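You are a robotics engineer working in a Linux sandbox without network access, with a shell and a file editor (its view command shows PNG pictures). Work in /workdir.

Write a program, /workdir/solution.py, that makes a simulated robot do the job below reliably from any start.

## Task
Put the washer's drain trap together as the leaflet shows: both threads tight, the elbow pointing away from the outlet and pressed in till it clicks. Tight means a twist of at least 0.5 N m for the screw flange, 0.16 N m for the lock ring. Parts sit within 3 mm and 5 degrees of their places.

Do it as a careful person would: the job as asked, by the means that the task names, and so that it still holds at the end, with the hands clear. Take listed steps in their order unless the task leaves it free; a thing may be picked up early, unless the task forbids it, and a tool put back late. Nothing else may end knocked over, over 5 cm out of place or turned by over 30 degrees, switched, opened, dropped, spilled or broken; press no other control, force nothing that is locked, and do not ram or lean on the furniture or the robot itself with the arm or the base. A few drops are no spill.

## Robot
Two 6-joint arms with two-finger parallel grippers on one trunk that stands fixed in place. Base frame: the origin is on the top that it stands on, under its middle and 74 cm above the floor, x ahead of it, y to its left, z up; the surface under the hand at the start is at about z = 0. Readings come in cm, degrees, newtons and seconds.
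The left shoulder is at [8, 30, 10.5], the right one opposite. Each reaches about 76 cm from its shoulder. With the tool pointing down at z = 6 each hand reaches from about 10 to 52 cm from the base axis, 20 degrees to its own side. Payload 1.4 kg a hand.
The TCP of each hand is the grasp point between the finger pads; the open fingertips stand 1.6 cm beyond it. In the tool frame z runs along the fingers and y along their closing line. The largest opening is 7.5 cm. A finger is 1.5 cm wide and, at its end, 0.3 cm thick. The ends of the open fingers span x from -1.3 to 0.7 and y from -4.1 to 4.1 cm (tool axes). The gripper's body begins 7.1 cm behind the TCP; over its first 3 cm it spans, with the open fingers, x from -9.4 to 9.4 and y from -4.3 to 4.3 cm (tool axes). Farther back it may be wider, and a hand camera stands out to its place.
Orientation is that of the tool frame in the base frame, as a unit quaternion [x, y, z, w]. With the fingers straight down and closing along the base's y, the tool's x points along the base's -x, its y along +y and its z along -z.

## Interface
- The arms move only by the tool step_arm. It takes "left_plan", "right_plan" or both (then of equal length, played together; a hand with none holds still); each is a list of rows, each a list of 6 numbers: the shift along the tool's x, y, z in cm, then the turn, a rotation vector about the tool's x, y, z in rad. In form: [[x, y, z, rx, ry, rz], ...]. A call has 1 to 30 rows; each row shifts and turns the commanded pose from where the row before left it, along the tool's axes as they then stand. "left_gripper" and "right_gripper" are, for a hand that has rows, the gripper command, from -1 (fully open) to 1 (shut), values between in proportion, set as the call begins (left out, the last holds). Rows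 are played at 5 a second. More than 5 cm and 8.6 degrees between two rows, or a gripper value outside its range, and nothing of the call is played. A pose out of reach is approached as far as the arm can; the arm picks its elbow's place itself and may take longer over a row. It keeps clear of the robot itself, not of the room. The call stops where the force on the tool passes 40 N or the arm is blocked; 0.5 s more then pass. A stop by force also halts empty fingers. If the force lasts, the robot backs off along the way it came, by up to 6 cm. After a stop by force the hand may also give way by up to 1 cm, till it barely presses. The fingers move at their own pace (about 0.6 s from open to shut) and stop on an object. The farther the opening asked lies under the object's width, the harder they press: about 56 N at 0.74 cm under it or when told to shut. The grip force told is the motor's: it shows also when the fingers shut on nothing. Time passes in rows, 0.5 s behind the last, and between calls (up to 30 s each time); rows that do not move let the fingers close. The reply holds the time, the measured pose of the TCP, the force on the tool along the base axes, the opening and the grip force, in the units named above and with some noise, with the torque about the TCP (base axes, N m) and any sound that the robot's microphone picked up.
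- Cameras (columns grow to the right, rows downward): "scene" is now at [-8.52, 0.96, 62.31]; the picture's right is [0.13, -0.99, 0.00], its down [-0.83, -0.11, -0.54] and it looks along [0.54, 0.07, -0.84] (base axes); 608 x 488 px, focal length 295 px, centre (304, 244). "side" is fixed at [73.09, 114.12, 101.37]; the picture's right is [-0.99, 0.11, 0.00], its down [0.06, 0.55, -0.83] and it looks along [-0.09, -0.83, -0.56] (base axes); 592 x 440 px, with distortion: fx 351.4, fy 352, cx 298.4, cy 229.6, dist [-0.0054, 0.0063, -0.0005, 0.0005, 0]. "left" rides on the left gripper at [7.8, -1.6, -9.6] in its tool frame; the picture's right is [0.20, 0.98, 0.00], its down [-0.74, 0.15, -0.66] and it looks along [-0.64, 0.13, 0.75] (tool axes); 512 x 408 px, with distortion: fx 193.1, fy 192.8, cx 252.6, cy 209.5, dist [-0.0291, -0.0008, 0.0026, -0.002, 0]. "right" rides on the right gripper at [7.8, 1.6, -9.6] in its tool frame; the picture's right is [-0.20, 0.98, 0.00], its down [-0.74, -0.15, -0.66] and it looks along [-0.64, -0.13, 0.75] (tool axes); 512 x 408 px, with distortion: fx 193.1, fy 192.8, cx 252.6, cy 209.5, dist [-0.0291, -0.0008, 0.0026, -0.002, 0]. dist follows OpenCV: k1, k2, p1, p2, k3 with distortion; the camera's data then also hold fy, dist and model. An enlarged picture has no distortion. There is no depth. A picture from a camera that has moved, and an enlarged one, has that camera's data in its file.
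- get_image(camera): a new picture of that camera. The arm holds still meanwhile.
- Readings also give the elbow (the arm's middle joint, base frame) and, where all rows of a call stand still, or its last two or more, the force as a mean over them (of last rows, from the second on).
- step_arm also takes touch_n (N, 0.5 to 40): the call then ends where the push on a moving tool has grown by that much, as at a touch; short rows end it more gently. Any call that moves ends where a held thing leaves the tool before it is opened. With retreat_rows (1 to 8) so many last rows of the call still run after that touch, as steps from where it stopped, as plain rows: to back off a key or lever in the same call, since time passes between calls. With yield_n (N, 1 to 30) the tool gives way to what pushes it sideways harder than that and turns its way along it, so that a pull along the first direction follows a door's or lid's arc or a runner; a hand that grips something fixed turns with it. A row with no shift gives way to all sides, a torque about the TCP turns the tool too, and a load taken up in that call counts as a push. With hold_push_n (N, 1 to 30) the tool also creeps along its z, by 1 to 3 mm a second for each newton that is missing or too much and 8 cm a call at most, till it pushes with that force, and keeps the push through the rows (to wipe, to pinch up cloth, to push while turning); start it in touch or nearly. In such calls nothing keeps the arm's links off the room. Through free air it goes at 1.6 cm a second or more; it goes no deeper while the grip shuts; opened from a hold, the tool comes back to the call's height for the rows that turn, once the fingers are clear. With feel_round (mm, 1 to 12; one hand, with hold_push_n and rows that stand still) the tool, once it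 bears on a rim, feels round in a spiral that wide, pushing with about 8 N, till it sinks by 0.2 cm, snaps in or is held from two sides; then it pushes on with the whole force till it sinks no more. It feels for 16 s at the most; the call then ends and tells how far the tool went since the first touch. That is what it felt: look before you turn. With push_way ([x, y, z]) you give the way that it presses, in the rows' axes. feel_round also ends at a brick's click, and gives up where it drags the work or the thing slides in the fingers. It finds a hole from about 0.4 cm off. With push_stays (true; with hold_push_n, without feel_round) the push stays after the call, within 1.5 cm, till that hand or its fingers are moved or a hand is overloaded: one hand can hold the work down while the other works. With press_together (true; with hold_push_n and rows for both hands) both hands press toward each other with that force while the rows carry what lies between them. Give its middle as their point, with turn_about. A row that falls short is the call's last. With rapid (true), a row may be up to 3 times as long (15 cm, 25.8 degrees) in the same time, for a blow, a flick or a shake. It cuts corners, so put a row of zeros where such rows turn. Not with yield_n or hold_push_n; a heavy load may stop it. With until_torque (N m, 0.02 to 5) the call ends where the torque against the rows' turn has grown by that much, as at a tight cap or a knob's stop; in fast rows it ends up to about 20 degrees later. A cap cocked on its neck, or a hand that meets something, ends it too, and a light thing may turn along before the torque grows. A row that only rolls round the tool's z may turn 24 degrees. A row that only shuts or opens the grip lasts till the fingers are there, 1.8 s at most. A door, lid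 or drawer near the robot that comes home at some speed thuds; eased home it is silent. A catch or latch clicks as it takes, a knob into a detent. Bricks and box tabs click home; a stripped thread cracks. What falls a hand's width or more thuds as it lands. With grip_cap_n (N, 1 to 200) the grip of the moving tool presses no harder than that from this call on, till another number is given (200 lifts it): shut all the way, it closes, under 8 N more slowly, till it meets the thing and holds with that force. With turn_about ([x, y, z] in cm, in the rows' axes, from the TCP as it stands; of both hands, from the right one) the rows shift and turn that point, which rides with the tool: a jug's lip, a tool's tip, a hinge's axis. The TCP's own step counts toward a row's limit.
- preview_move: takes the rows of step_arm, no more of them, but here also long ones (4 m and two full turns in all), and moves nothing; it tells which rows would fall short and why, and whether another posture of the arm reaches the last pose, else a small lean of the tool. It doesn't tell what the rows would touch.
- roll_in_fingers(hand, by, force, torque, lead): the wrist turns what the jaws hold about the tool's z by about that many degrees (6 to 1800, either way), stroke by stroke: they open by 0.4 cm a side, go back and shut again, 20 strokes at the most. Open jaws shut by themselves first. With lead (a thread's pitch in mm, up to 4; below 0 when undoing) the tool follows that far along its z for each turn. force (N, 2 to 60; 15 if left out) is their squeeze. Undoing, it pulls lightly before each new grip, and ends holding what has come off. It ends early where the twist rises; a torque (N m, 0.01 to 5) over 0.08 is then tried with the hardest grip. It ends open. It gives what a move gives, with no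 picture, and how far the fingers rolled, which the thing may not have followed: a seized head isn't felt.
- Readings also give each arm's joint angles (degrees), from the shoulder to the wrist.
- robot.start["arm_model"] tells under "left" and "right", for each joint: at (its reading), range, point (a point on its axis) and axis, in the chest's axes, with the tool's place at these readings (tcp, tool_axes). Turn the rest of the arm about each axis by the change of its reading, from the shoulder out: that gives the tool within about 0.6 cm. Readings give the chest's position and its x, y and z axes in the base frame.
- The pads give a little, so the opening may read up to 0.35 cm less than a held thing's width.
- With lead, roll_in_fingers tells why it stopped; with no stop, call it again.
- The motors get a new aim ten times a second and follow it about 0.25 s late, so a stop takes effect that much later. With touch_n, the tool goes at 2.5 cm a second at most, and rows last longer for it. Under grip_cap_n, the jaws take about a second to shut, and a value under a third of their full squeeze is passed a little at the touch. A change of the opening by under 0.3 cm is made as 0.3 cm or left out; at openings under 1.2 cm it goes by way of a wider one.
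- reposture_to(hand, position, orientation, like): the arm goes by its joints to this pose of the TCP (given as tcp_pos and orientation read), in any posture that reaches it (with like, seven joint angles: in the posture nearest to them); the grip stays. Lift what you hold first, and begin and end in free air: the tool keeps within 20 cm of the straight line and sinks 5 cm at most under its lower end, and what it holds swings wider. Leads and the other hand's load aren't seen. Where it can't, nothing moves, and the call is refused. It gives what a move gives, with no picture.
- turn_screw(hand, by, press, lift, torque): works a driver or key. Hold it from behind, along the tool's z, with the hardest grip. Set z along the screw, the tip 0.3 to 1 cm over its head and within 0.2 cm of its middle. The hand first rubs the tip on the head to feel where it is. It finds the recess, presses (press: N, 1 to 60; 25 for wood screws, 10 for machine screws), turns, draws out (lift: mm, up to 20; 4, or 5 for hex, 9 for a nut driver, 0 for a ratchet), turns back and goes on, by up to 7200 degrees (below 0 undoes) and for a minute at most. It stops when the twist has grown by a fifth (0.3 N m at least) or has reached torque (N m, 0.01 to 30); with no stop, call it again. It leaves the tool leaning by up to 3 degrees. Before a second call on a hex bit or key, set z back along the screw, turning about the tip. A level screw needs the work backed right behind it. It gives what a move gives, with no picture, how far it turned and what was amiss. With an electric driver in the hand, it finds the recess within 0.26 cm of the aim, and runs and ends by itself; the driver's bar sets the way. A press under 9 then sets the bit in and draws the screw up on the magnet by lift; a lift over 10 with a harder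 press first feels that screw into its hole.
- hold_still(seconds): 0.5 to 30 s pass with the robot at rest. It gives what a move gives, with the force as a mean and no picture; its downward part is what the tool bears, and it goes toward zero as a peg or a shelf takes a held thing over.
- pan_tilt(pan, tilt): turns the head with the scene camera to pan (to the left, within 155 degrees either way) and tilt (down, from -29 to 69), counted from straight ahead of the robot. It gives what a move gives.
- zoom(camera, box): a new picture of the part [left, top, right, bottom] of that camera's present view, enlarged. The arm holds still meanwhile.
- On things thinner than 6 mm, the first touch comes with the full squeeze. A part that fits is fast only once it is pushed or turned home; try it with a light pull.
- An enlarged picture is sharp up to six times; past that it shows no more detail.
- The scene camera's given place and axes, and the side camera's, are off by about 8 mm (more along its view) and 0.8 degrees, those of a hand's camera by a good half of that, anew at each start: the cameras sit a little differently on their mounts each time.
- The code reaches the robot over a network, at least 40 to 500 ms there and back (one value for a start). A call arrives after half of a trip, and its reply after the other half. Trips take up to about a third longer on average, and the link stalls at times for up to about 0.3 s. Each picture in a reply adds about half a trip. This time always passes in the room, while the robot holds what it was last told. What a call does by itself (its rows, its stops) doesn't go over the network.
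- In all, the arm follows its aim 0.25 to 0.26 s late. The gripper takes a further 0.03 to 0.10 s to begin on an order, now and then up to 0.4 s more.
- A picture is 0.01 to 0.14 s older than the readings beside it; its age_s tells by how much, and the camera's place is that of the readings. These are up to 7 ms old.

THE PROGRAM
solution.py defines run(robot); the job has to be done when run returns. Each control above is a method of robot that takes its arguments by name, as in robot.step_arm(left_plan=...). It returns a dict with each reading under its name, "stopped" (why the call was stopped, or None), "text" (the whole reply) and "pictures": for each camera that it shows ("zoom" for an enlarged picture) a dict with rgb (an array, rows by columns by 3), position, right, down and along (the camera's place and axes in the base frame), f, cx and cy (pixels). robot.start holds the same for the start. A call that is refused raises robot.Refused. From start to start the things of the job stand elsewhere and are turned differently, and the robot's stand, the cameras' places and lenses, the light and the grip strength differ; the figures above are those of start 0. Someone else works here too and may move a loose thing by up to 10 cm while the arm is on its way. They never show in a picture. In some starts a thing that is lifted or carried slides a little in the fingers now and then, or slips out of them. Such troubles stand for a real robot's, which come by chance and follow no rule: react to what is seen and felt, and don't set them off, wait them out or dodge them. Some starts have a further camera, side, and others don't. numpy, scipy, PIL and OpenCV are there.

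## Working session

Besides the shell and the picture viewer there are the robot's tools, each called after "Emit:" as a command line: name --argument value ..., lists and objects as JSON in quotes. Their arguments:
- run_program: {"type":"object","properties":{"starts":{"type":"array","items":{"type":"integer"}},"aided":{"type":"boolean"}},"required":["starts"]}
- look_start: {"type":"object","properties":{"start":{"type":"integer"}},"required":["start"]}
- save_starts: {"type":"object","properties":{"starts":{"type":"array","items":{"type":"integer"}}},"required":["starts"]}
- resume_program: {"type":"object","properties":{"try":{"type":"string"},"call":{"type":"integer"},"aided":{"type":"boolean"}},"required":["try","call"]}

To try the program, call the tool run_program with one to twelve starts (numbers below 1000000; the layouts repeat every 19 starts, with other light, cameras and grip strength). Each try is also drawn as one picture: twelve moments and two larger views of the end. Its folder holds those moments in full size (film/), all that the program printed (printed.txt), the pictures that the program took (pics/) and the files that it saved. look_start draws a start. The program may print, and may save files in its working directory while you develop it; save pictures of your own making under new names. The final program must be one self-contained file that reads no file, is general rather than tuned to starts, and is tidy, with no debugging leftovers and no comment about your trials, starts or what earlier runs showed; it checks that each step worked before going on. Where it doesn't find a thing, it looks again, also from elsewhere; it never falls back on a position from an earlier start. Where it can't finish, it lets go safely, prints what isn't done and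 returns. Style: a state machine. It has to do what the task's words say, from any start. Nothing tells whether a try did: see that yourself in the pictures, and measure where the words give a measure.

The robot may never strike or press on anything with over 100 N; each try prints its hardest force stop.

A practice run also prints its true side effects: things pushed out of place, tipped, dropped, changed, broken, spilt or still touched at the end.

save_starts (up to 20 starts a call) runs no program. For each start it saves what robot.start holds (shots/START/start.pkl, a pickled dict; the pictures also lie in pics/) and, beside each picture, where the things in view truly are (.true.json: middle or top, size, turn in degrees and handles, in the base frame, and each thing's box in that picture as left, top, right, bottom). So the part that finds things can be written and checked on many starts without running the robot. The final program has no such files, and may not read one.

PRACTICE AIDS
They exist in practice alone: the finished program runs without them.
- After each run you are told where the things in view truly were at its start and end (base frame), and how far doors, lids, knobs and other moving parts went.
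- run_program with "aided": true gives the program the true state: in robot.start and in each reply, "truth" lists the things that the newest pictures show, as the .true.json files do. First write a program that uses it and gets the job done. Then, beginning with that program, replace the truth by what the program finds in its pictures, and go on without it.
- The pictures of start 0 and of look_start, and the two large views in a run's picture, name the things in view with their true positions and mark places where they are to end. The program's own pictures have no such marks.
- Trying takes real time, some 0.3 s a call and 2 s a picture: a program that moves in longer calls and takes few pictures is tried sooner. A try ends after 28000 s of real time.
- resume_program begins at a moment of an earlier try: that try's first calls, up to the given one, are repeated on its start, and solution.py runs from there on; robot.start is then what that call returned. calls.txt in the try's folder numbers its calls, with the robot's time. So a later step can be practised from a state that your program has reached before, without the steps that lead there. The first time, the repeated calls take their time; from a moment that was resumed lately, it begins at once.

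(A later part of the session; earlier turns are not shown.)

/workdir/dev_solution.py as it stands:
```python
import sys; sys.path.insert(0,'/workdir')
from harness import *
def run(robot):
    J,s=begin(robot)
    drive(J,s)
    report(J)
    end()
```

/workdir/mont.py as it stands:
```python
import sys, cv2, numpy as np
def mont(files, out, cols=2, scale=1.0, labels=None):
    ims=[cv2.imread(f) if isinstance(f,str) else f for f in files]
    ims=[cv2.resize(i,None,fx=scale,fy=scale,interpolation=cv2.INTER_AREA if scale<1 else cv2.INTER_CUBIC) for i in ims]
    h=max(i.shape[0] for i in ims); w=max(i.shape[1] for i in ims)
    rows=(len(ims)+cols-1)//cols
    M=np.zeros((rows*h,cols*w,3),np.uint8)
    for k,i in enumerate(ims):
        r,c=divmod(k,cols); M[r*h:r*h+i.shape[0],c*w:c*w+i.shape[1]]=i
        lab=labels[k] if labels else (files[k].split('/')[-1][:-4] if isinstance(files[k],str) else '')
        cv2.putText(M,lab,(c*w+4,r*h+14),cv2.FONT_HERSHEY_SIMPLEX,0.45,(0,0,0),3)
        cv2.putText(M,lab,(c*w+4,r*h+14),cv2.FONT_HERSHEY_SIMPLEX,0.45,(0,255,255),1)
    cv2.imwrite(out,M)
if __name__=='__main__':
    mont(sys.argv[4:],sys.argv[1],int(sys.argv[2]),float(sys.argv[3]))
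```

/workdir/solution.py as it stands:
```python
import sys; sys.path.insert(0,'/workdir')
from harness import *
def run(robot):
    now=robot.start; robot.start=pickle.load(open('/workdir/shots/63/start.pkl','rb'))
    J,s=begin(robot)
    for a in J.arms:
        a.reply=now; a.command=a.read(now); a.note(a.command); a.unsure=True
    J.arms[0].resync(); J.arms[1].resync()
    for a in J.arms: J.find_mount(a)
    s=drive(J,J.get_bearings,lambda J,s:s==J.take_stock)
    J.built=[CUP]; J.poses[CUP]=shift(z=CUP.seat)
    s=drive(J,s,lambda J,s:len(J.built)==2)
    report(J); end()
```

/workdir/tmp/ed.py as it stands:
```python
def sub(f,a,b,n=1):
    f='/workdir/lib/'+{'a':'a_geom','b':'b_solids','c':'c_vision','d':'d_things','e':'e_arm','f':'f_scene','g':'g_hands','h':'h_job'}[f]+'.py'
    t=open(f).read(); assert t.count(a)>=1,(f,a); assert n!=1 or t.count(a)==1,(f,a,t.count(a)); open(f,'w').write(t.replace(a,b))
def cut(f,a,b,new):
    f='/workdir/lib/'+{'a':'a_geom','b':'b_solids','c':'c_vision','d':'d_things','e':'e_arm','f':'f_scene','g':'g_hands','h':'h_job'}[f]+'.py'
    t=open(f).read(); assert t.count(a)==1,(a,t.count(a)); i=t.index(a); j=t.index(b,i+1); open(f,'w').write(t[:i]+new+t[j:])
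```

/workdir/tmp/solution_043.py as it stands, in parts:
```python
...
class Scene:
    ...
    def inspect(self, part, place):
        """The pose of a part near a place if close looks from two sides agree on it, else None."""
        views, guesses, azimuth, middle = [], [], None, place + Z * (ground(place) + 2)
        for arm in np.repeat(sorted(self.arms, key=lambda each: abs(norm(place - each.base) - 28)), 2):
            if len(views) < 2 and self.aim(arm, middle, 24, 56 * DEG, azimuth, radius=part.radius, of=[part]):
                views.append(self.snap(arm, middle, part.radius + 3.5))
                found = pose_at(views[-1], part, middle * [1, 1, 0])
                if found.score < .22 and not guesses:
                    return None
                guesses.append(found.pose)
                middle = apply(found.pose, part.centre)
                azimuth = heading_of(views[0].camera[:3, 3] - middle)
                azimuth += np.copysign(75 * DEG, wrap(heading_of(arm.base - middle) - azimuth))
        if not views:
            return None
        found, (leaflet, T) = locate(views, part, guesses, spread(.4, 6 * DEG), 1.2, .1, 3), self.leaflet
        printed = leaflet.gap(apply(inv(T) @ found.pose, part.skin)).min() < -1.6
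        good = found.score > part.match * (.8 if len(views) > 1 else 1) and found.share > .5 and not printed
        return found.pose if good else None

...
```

```bash
cd /workdir && grep -E "^==|fit [^s]|PRINT|REPORT" runs/045_start63/out.txt | cut -c1-170
```

```text
== #10 cup get_bearings cpu1 wall242 t347
== #43 cup take_stock cpu12 wall307 t415
== #43 gasket take_stock cpu12 wall307 t415
  #61 fit gasket v1 s0.25 k0.36 e0 sh0.95 (4.29 8.38 5.17 t50.3@42 y134) c[4.46 8.53 5.36] from(4.95 8.22 5.17 t50.0@45 y135) TRUE [ 3.1 10.6  5.2] t47 y-66.0
  #63 fit gasket v1 s0.65 k0.79 e45 sh0.99 (2.89 10.59 4.81 t46.6@35 y133) c[ 3.07 10.71  5.02] from(2.40 11.17 4.01 t34.0@45 y135) TRUE [ 3.1 10.6  5.2] t47 y-66.0
  #63 fit gasket v2 s0.67 k0.79 e85 sh1.00 (2.96 10.61 4.98 t46.9@34 y133) c[ 3.14 10.73  5.18] from(4.29 8.38 5.17 t50.3@42 y134) TRUE [ 3.1 10.6  5.2] t47 y-66.0
  #65 fit pipe v1 s0.57 k0.39 e36 sh1.00 (3.51 -22.42 0.94 t0.4@72 y-0) c[  3.52 -22.39   5.64] from(3.50 -22.46 0.90 t0.0@0 y0) TRUE [  3.5 -22.3   5.6] t0 y-175.0
  #65 fit pipe v1 s0.43 k0.63 e8 sh0.98 (3.33 -23.16 9.09 t131.6@-35 y61) c[  6.21 -25.18   5.97] from(1.72 -20.65 5.59 t105.0@-45 y45) TRUE [  3.5 -22.3   5.6] t0 y-175.
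  #65 fit pipe v1 s0.38 k0.54 e7 sh0.99 (4.29 -22.13 9.35 t133.2@-63 y-150) c[  5.83 -25.19   6.13] from(3.64 -22.68 10.30 t180.0@-90 y0) TRUE [  3.5 -22.3   5.6] t0 y-17
  #67 fit pipe v1 s0.49 k0.30 e28 sh1.00 (3.52 -22.36 0.90 t0.5@66 y0) c[  3.53 -22.32   5.6 ] from(3.52 -22.39 0.90 t0.0@0 y0) TRUE [  3.5 -22.3   5.6] t0 y-175.0
  #67 fit pipe v1 s0.39 k0.48 e8 sh1.00 (1.19 -23.87 5.76 t106.0@31 y123) c[  5.06 -21.54   4.46] from(2.86 -24.84 8.18 t125.0@45 y135) TRUE [  3.5 -22.3   5.6] t0 y-175.
  #67 fit pipe v1 s0.44 k0.73 e8 sh1.00 (3.59 -22.06 9.64 t138.2@15 y-80) c[  6.6  -21.23   6.14] from(3.78 -22.48 10.30 t180.0@-90 y0) TRUE [  3.5 -22.3   5.6] t0 y-175.
  #67 fit pipe v2 s0.53 k0.35 e64 sh1.00 (3.51 -22.39 0.93 t0.4@70 y0) c[  3.52 -22.35   5.63] from(3.51 -22.42 0.94 t0.4@72 y-0) TRUE [  3.5 -22.3   5.6] t0 y-175.0
  #69 fit basket v1 s0.72 k0.73 e44 sh1.00 (-19.18 14.22 0.13 t0.1@176 y0) c[-19.19  14.22   2.78] from(-19.20 14.17 0.00 t0.0@0 y0) TRUE [-19.2  14.3   2.7] t0 y132.0
  #69 fit basket v1 s0.44 k0.67 e18 sh1.00 (-18.09 11.26 1.66 t64.5@110 y-159) c[-18.91  13.51   2.8 ] from(-17.95 11.11 1.13 t61.0@112 y-158) TRUE [-19.2  14.3   2.7] t0
  #69 fit basket v1 s0.36 k0.93 e7 sh1.00 (-19.65 15.50 4.04 t133.1@-67 y23) c[-18.9   13.72   2.24] from(-19.66 15.51 4.10 t135.0@-68 y23) TRUE [-19.2  14.3   2.7] t0 y1
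  #71 fit basket v1 s0.74 k0.76 e47 sh1.00 (-19.38 14.26 0.14 t0.3@-77 y0) c[-19.38  14.25   2.79] from(-19.19 14.22 0.00 t0.0@0 y0) TRUE [-19.2  14.3   2.7] t0 y132.0
  #71 fit basket v1 s0.47 k0.69 e21 sh1.00 (-16.49 13.38 1.62 t61.7@163 y-110) c[-18.73  14.04   2.87] from(-16.19 12.90 1.13 t61.0@157 y-113) TRUE [-19.2  14.3   2.7] t0
  #71 fit basket v1 s0.40 k0.71 e10 sh1.00 (-21.11 14.87 3.46 t117.6@-21 y70) c[-18.91  14.03   2.23] from(-20.70 14.88 4.10 t135.0@-23 y68) TRUE [-19.2  14.3   2.7] t0 y
  #71 fit basket v2 s0.73 k0.75 e90 sh1.00 (-19.28 14.25 0.16 t0.2@-105 y0) c[-19.28  14.24   2.81] from(-19.18 14.22 0.13 t0.1@176 y0) TRUE [-19.2  14.3   2.7] t0 y132.0
  #73 fit lock ring v1 s0.55 k0.91 e37 sh1.00 (-7.94 24.59 1.03 t0.8@-39 y0) c[-7.92 24.57  2.73] from(-7.74 24.45 0.90 t0.0@0 y0) TRUE [-7.8 24.6  2.6] t0 y45.0
  #73 fit lock ring v1 s0.50 k0.60 e13 sh0.93 (-10.31 24.69 3.60 t90.4@-3 y82) c[-8.61 24.62  3.59] from(-9.43 23.30 4.20 t108.0@68 y158) TRUE [-7.8 24.6  2.6] t0 y45.0
  #73 fit lock ring v1 s0.33 k0.73 e4 sh1.00 (-8.15 24.88 4.70 t156.5@-158 y112) c[-8.78 24.62  3.15] from(-8.29 24.39 4.85 t162.0@158 y67) TRUE [-7.8 24.6  2.6] t0 y45.0
  #75 fit lock ring v1 s0.44 k0.69 e23 sh1.00 (-8.14 24.66 0.97 t1.0@-53 y-0) c[-8.12 24.64  2.67] from(-8.17 24.63 0.90 t0.0@0 y0) TRUE [-7.8 24.6  2.6] t0 y45.0
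  #75 fit lock ring v1 s0.33 k0.40 e4 sh0.96 (-9.27 26.92 3.78 t91.6@-65 y25) c[-8.54 25.39  3.73] from(-9.63 25.48 3.83 t90.0@22 y112) TRUE [-7.8 24.6  2.6] t0 y45.0
  #75 fit lock ring v1 s0.32 k0.58 e4 sh1.00 (-8.10 24.95 4.86 t158.2@130 y35) c[-8.5  25.43  3.28] from(-8.42 25.23 4.85 t162.0@112 y23) TRUE [-7.8 24.6  2.6] t0 y45.0
  #75 fit lock ring v2 s0.49 k0.80 e60 sh1.00 (-8.06 24.63 1.03 t1.0@-44 y-0) c[-8.04 24.61  2.73] from(-7.94 24.59 1.03 t0.8@-39 y0) TRUE [-7.8 24.6  2.6] t0 y45.0
  #77 fit bush v1 s0.56 k0.85 e50 sh1.00 (-23.53 4.45 0.06 t0.4@53 y-0) c[-23.53   4.46   1.16] from(-23.52 4.39 0.00 t0.0@0 y0) TRUE [-23.5   4.5   1.1] t0 y-40.0
  #77 fit bush v1 s0.30 k0.69 e9 sh1.00 (-23.93 3.47 1.08 t52.2@62 y159) c[-23.51   4.24   1.76] from(-23.59 3.55 1.37 t53.0@68 y158) TRUE [-23.5   4.5   1.1] t0 y-40.0
  #77 fit bush v1 s0.34 k0.84 e9 sh1.00 (-23.27 4.61 2.91 t162.7@-147 y133) c[-23.55   4.43   1.86] from(-23.46 4.52 2.77 t162.0@-135 y135) TRUE [-23.5   4.5   1.1] t0 y-
  #79 fit bush v1 s0.58 k0.81 e53 sh1.00 (-23.56 4.44 0.02 t1.7@102 y0) c[-23.57   4.47   1.12] from(-23.53 4.46 0.00 t0.0@0 y0) TRUE [-23.5   4.5   1.1] t0 y-40.0
  #79 fit bush v1 s0.29 k0.61 e7 sh1.00 (-23.11 3.57 0.97 t49.2@115 y-155) c[-23.47   4.33   1.69] from(-23.34 3.85 1.37 t53.0@112 y-158) TRUE [-23.5   4.5   1.1] t0 y-40
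  #79 fit bush v1 s0.30 k0.76 e5 sh1.00 (-23.67 4.73 2.87 t161.5@-67 y-156) c[-23.54   4.41   1.82] from(-23.51 4.57 2.77 t162.0@-68 y-158) TRUE [-23.5   4.5   1.1] t0 y-
  #79 fit bush v2 s0.57 k0.84 e101 sh1.00 (-23.55 4.45 0.05 t1.3@95 y0) c[-23.56   4.47   1.15] from(-23.53 4.45 0.06 t0.4@53 y-0) TRUE [-23.5   4.5   1.1] t0 y-40.0
  #81 fit flange v1 s0.19 k0.57 e-6 sh0.66 (19.57 -6.41 2.69 t39.9@-38 y64) c[20.78 -7.36  4.53] from(17.61 -8.63 2.61 t38.0@-0 y90) TRUE [ -8.5 -20.9   3.3] t0 y66.0
  #81 fit flange v1 s0.25 k0.46 e-0 sh0.70 (21.52 -8.01 4.87 t140.6@125 y27) c[20.65 -6.76  3.02] from(22.06 -6.98 5.24 t142.0@135 y45) TRUE [ -8.5 -20.9   3.3] t0 y66.0
  #81 fit flange v1 s0.22 k0.40 e-2 sh0.67 (21.52 -8.72 5.26 t151.1@120 y-163) c[20.94 -7.71  3.16] from(18.07 -11.39 5.10 t136.0@180 y-90) TRUE [ -8.5 -20.9   3.3] t0 y6
  #83 fit flange v1 s0.23 k0.48 e-1 sh0.20 (24.35 -4.88 2.60 t38.7@153 y-114) c[23.01 -4.19  4.47] from(24.05 -6.13 2.61 t38.0@135 y-135) TRUE [ -8.5 -20.9   3.3] t0 y66.
  #83 fit flange v1 s0.15 k0.66 e-7 sh0.63 (21.20 -4.21 4.77 t178.2@-70 y39) c[21.23 -4.29  2.38] from(18.56 -5.28 5.29 t162.0@180 y90) TRUE [ -8.5 -20.9   3.3] t0 y66.0
  #83 fit flange v1 s0.16 k0.52 e-7 sh0.73 (20.72 -4.87 4.99 t174.6@-157 y-66) c[20.51 -4.96  2.6 ] from(17.63 -5.10 5.35 t154.0@180 y-90) TRUE [ -8.5 -20.9   3.3] t0 y66
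  #83 fit flange v2 s0.20 k0.46 e-5 sh0.31 (24.33 -4.83 2.60 t38.6@155 y-113) c[22.97 -4.19  4.47] from(21.52 -8.01 4.87 t140.6@125 y27) TRUE [ -8.5 -20.9   3.3] t0 y66.0
  #85 fit flange v1 s0.53 k0.69 e56 sh1.00 (-8.44 -20.85 0.93 t0.7@168 y0) c[ -8.47 -20.85   3.33] from(-9.02 -20.47 0.90 t0.0@0 y0) TRUE [ -8.5 -20.9   3.3] t0 y66.0
  #85 fit flange v1 s0.22 k0.33 e-4 sh1.00 (-9.79 -21.71 6.06 t168.9@137 y70) c[-10.13 -21.4    3.7 ] from(-9.67 -20.85 6.19 t162.0@135 y45) TRUE [ -8.5 -20.9   3.3] t0 y
  #85 fit flange v1 s0.23 k0.26 e-3 sh0.99 (-9.71 -21.24 5.82 t175.1@-174 y-141) c[ -9.91 -21.26   3.43] from(-10.11 -21.00 6.25 t154.0@135 y-135) TRUE [ -8.5 -20.9   3.3
  #87 fit flange v1 s0.52 k0.68 e56 sh1.00 (-8.67 -20.79 0.82 t0.7@-73 y0) c[ -8.67 -20.82   3.22] from(-8.68 -20.81 0.90 t0.0@0 y0) TRUE [ -8.5 -20.9   3.3] t0 y66.0
  #87 fit flange v1 s0.28 k0.41 e4 sh0.95 (-8.29 -21.48 5.43 t173.6@-112 y-42) c[ -8.39 -21.73   3.05] from(-8.57 -21.68 5.70 t180.0@-90 y0) TRUE [ -8.5 -20.9   3.3] t0 y
  #87 fit flange v1 s0.19 k0.33 e-8 sh0.96 (-8.27 -21.59 5.72 t170.5@-123 y1) c[ -8.48 -21.92   3.36] from(-10.25 -23.91 6.00 t136.0@45 y135) TRUE [ -8.5 -20.9   3.3] t0 
  #87 fit flange v2 s0.51 k0.68 e107 sh1.00 (-8.58 -20.87 0.93 t0.2@-135 y0) c[ -8.59 -20.87   3.33] from(-8.44 -20.85 0.93 t0.7@168 y0) TRUE [ -8.5 -20.9   3.3] t0 y66.0
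  #89 fit elbow v1 s0.19 k0.31 e-7 sh1.00 (-17.88 -9.47 0.47 t21.7@97 y138) c[-19.58  -7.06   2.66] from(-17.92 -9.08 0.41 t18.0@105 y135) TRUE [-20.6  -6.    1.7] t97 y1
  #89 fit elbow v1 s0.41 k0.25 e19 sh1.00 (-20.06 -9.65 2.24 t96.3@63 y151) c[-20.59  -6.03   1.87] from(-19.81 -10.05 2.66 t87.9@67 y141) TRUE [-20.6  -6.    1.7] t97 y1
  #89 fit elbow v1 s0.20 k0.25 e-7 sh1.00 (-22.51 -3.75 0.79 t80.7@-11 y-121) c[-20.13  -6.28   1.99] from(-22.41 -3.78 2.66 t87.9@-22 y-96) TRUE [-20.6  -6.    1.7] t97 
  #91 fit elbow v1 s0.23 k0.21 e-2 sh1.00 (-19.15 -9.02 0.12 t14.7@98 y139) c[-20.86  -6.92   2.6 ] from(-19.24 -9.28 0.41 t18.0@105 y135) TRUE [-20.6  -6.    1.7] t97 y1
  #91 fit elbow v1 s0.46 k0.28 e29 sh1.00 (-19.96 -9.48 2.04 t95.9@62 y151) c[-20.43  -5.85   1.69] from(-19.61 -9.33 2.06 t97.0@68 y158) TRUE [-20.6  -6.    1.7] t97 y15
  #91 fit elbow v1 s0.25 k0.22 e-0 sh1.00 (-21.47 -3.00 1.03 t85.2@-33 y-148) c[-20.12  -6.23   2.16] from(-22.65 -3.23 1.69 t87.9@-23 y-129) TRUE [-20.6  -6.    1.7] t97
  #91 fit elbow v2 s0.43 k0.26 e47 sh1.00 (-20.05 -9.59 2.22 t96.0@63 y151) c[-20.58  -5.98   1.86] from(-20.06 -9.65 2.24 t96.3@63 y151) TRUE [-20.6  -6.    1.7] t97 y15
== #91 gasket pick cpu49 wall426 t524
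  #96 fit gasket v1 s0.76 k0.82 e57 sh1.00 (2.69 10.49 5.06 t46.9@34 y133) c[ 2.87 10.61  5.26] from(2.96 10.61 4.98 t46.9@34 y133) TRUE [ 3.1 10.6  5.2] t47 y-66.0
  #98 fit gasket v1 s0.72 k0.81 e51 sh0.97 (2.76 10.56 5.15 t46.9@35 y133) c[ 2.94 10.68  5.35] from(2.69 10.49 5.06 t46.9@34 y133) TRUE [ 3.1 10.6  5.2] t47 y-66.0
  #112 fit gasket v1 s0.72 k0.81 e49 sh0.92 (2.12 10.57 8.41 t48.5@31 y133) c[ 2.31 10.69  8.61] from(2.42 10.65 8.46 t47.4@34 y134) TRUE [ 2.4 10.7  8.6] t48 y-69.0
== #112 gasket carry cpu50 wall453 t556
  #115 fit gasket v1 s0.68 k0.76 e44 sh0.91 (-0.02 -0.06 12.40 t0.9@25 y81) c[-0.02 -0.06 12.7 ] from(-0.13 -0.08 12.40 t1.3@15 y81) TRUE [-0.2  0.1 12.6] t1 y-126.0
  #118 fit gasket v2 s0.64 k0.75 e78 sh0.96 (-0.05 0.08 12.40 t0.8@9 y81) c[-0.04  0.08 12.7 ] from(-0.02 -0.06 12.40 t0.9@25 y81) TRUE [-0.1  0.1 12.6] t1 y-127.0
== #118 gasket align cpu51 wall466 t564
  #121 fit gasket v2 s0.62 k0.74 e76 sh0.96 (-0.01 -0.02 11.08 t0.6@7 y80) c[-0.01 -0.02 11.38] from(-0.09 0.00 11.20 t0.4@0 y80) TRUE [-0.1  0.  11.3] t0 y-127.0
== #121 gasket insert cpu51 wall471 t567
  #124 fit gasket v2 s0.57 k0.72 e67 sh0.95 (-0.02 -0.02 10.51 t0.3@4 y80) c[-0.02 -0.02 10.81] from(0.02 -0.06 10.60 t0.5@26 y80) TRUE [-0.1 -0.1 10.7] t0 y-127.0
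== #124 gasket let_go cpu52 wall476 t569
== #126 gasket withdraw cpu52 wall478 t572
== #127 gasket check cpu52 wall480 t575
  #129 fit gasket v2 s0.71 k0.72 e80 sh0.79 (-0.07 -0.07 9.81 t0.1@-21 y85) c[-0.07 -0.07 10.11] from(-0.02 -0.02 10.51 t0.3@4 y80) TRUE [-0.1 -0.1 10. ] t0 y-127.0
== #129 gasket next_part cpu53 wall482 t575
== #129 flange pick cpu53 wall482 t575
REPORT cup 0.14 t0/0; gasket 0.14 t0/0; flange 0.10 t0/0; pipe 0.06 t0/0; basket 0.15 t0/0; lock ring 0.27 t0/0; bush 0.08 t1/0; elbow 0.17 t96/97 cpu53
```

```bash
cd /workdir && python mont.py tmp/m.png 3 0.8 runs/045_start63/dbg/006[13]*gasket* runs/045_start63/dbg/009[68]*gasket* ; ls runs/045_start63/dbg/006[13]*gasket*
```

```text
runs/045_start63/dbg/0061_001_gasket_0.jpg
runs/045_start63/dbg/0063_002_gasket_0.jpg
runs/045_start63/dbg/0063_003_gasket_0.jpg
runs/045_start63/dbg/0063_003_gasket_1.jpg
```

View /workdir/tmp/m.png

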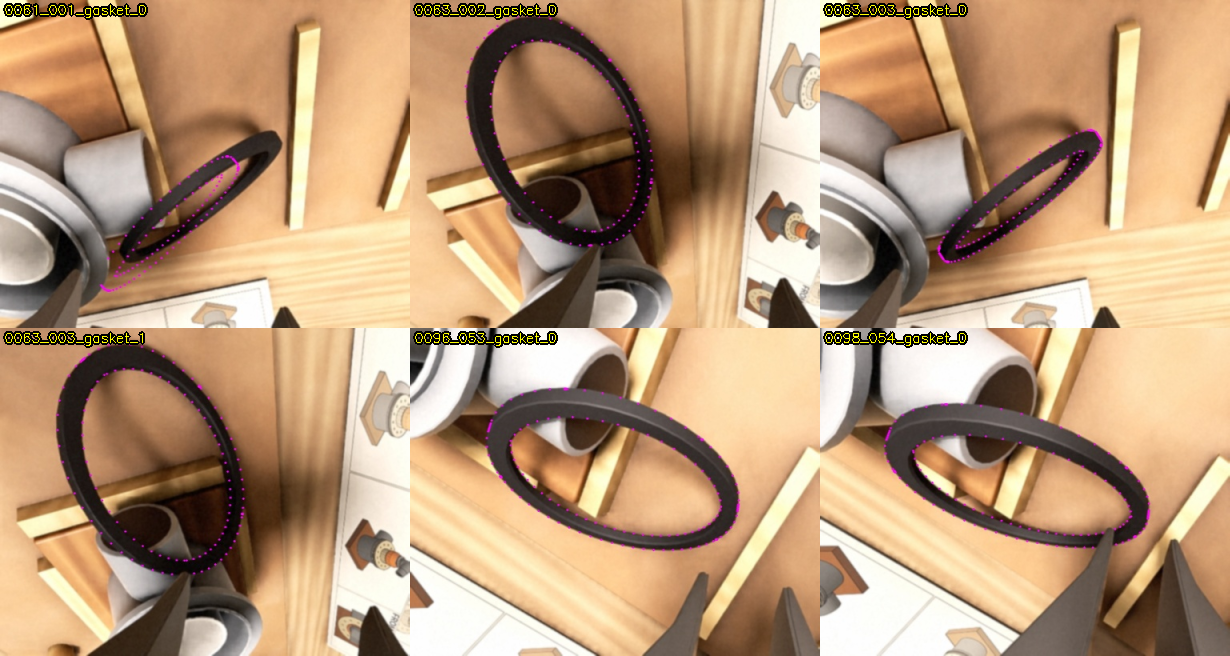

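```bash
cd /workdir/tmp && python - <<'E'
from ed import *
sub('f','if found.score < .22 and not guesses:','if found.score < .17 and not guesses:')
E
cd /workdir && cp dev_solution.py solution.py && rm -rf tmp/lib_046 && cp -r lib tmp/lib_046
```

```text
(no output)
```

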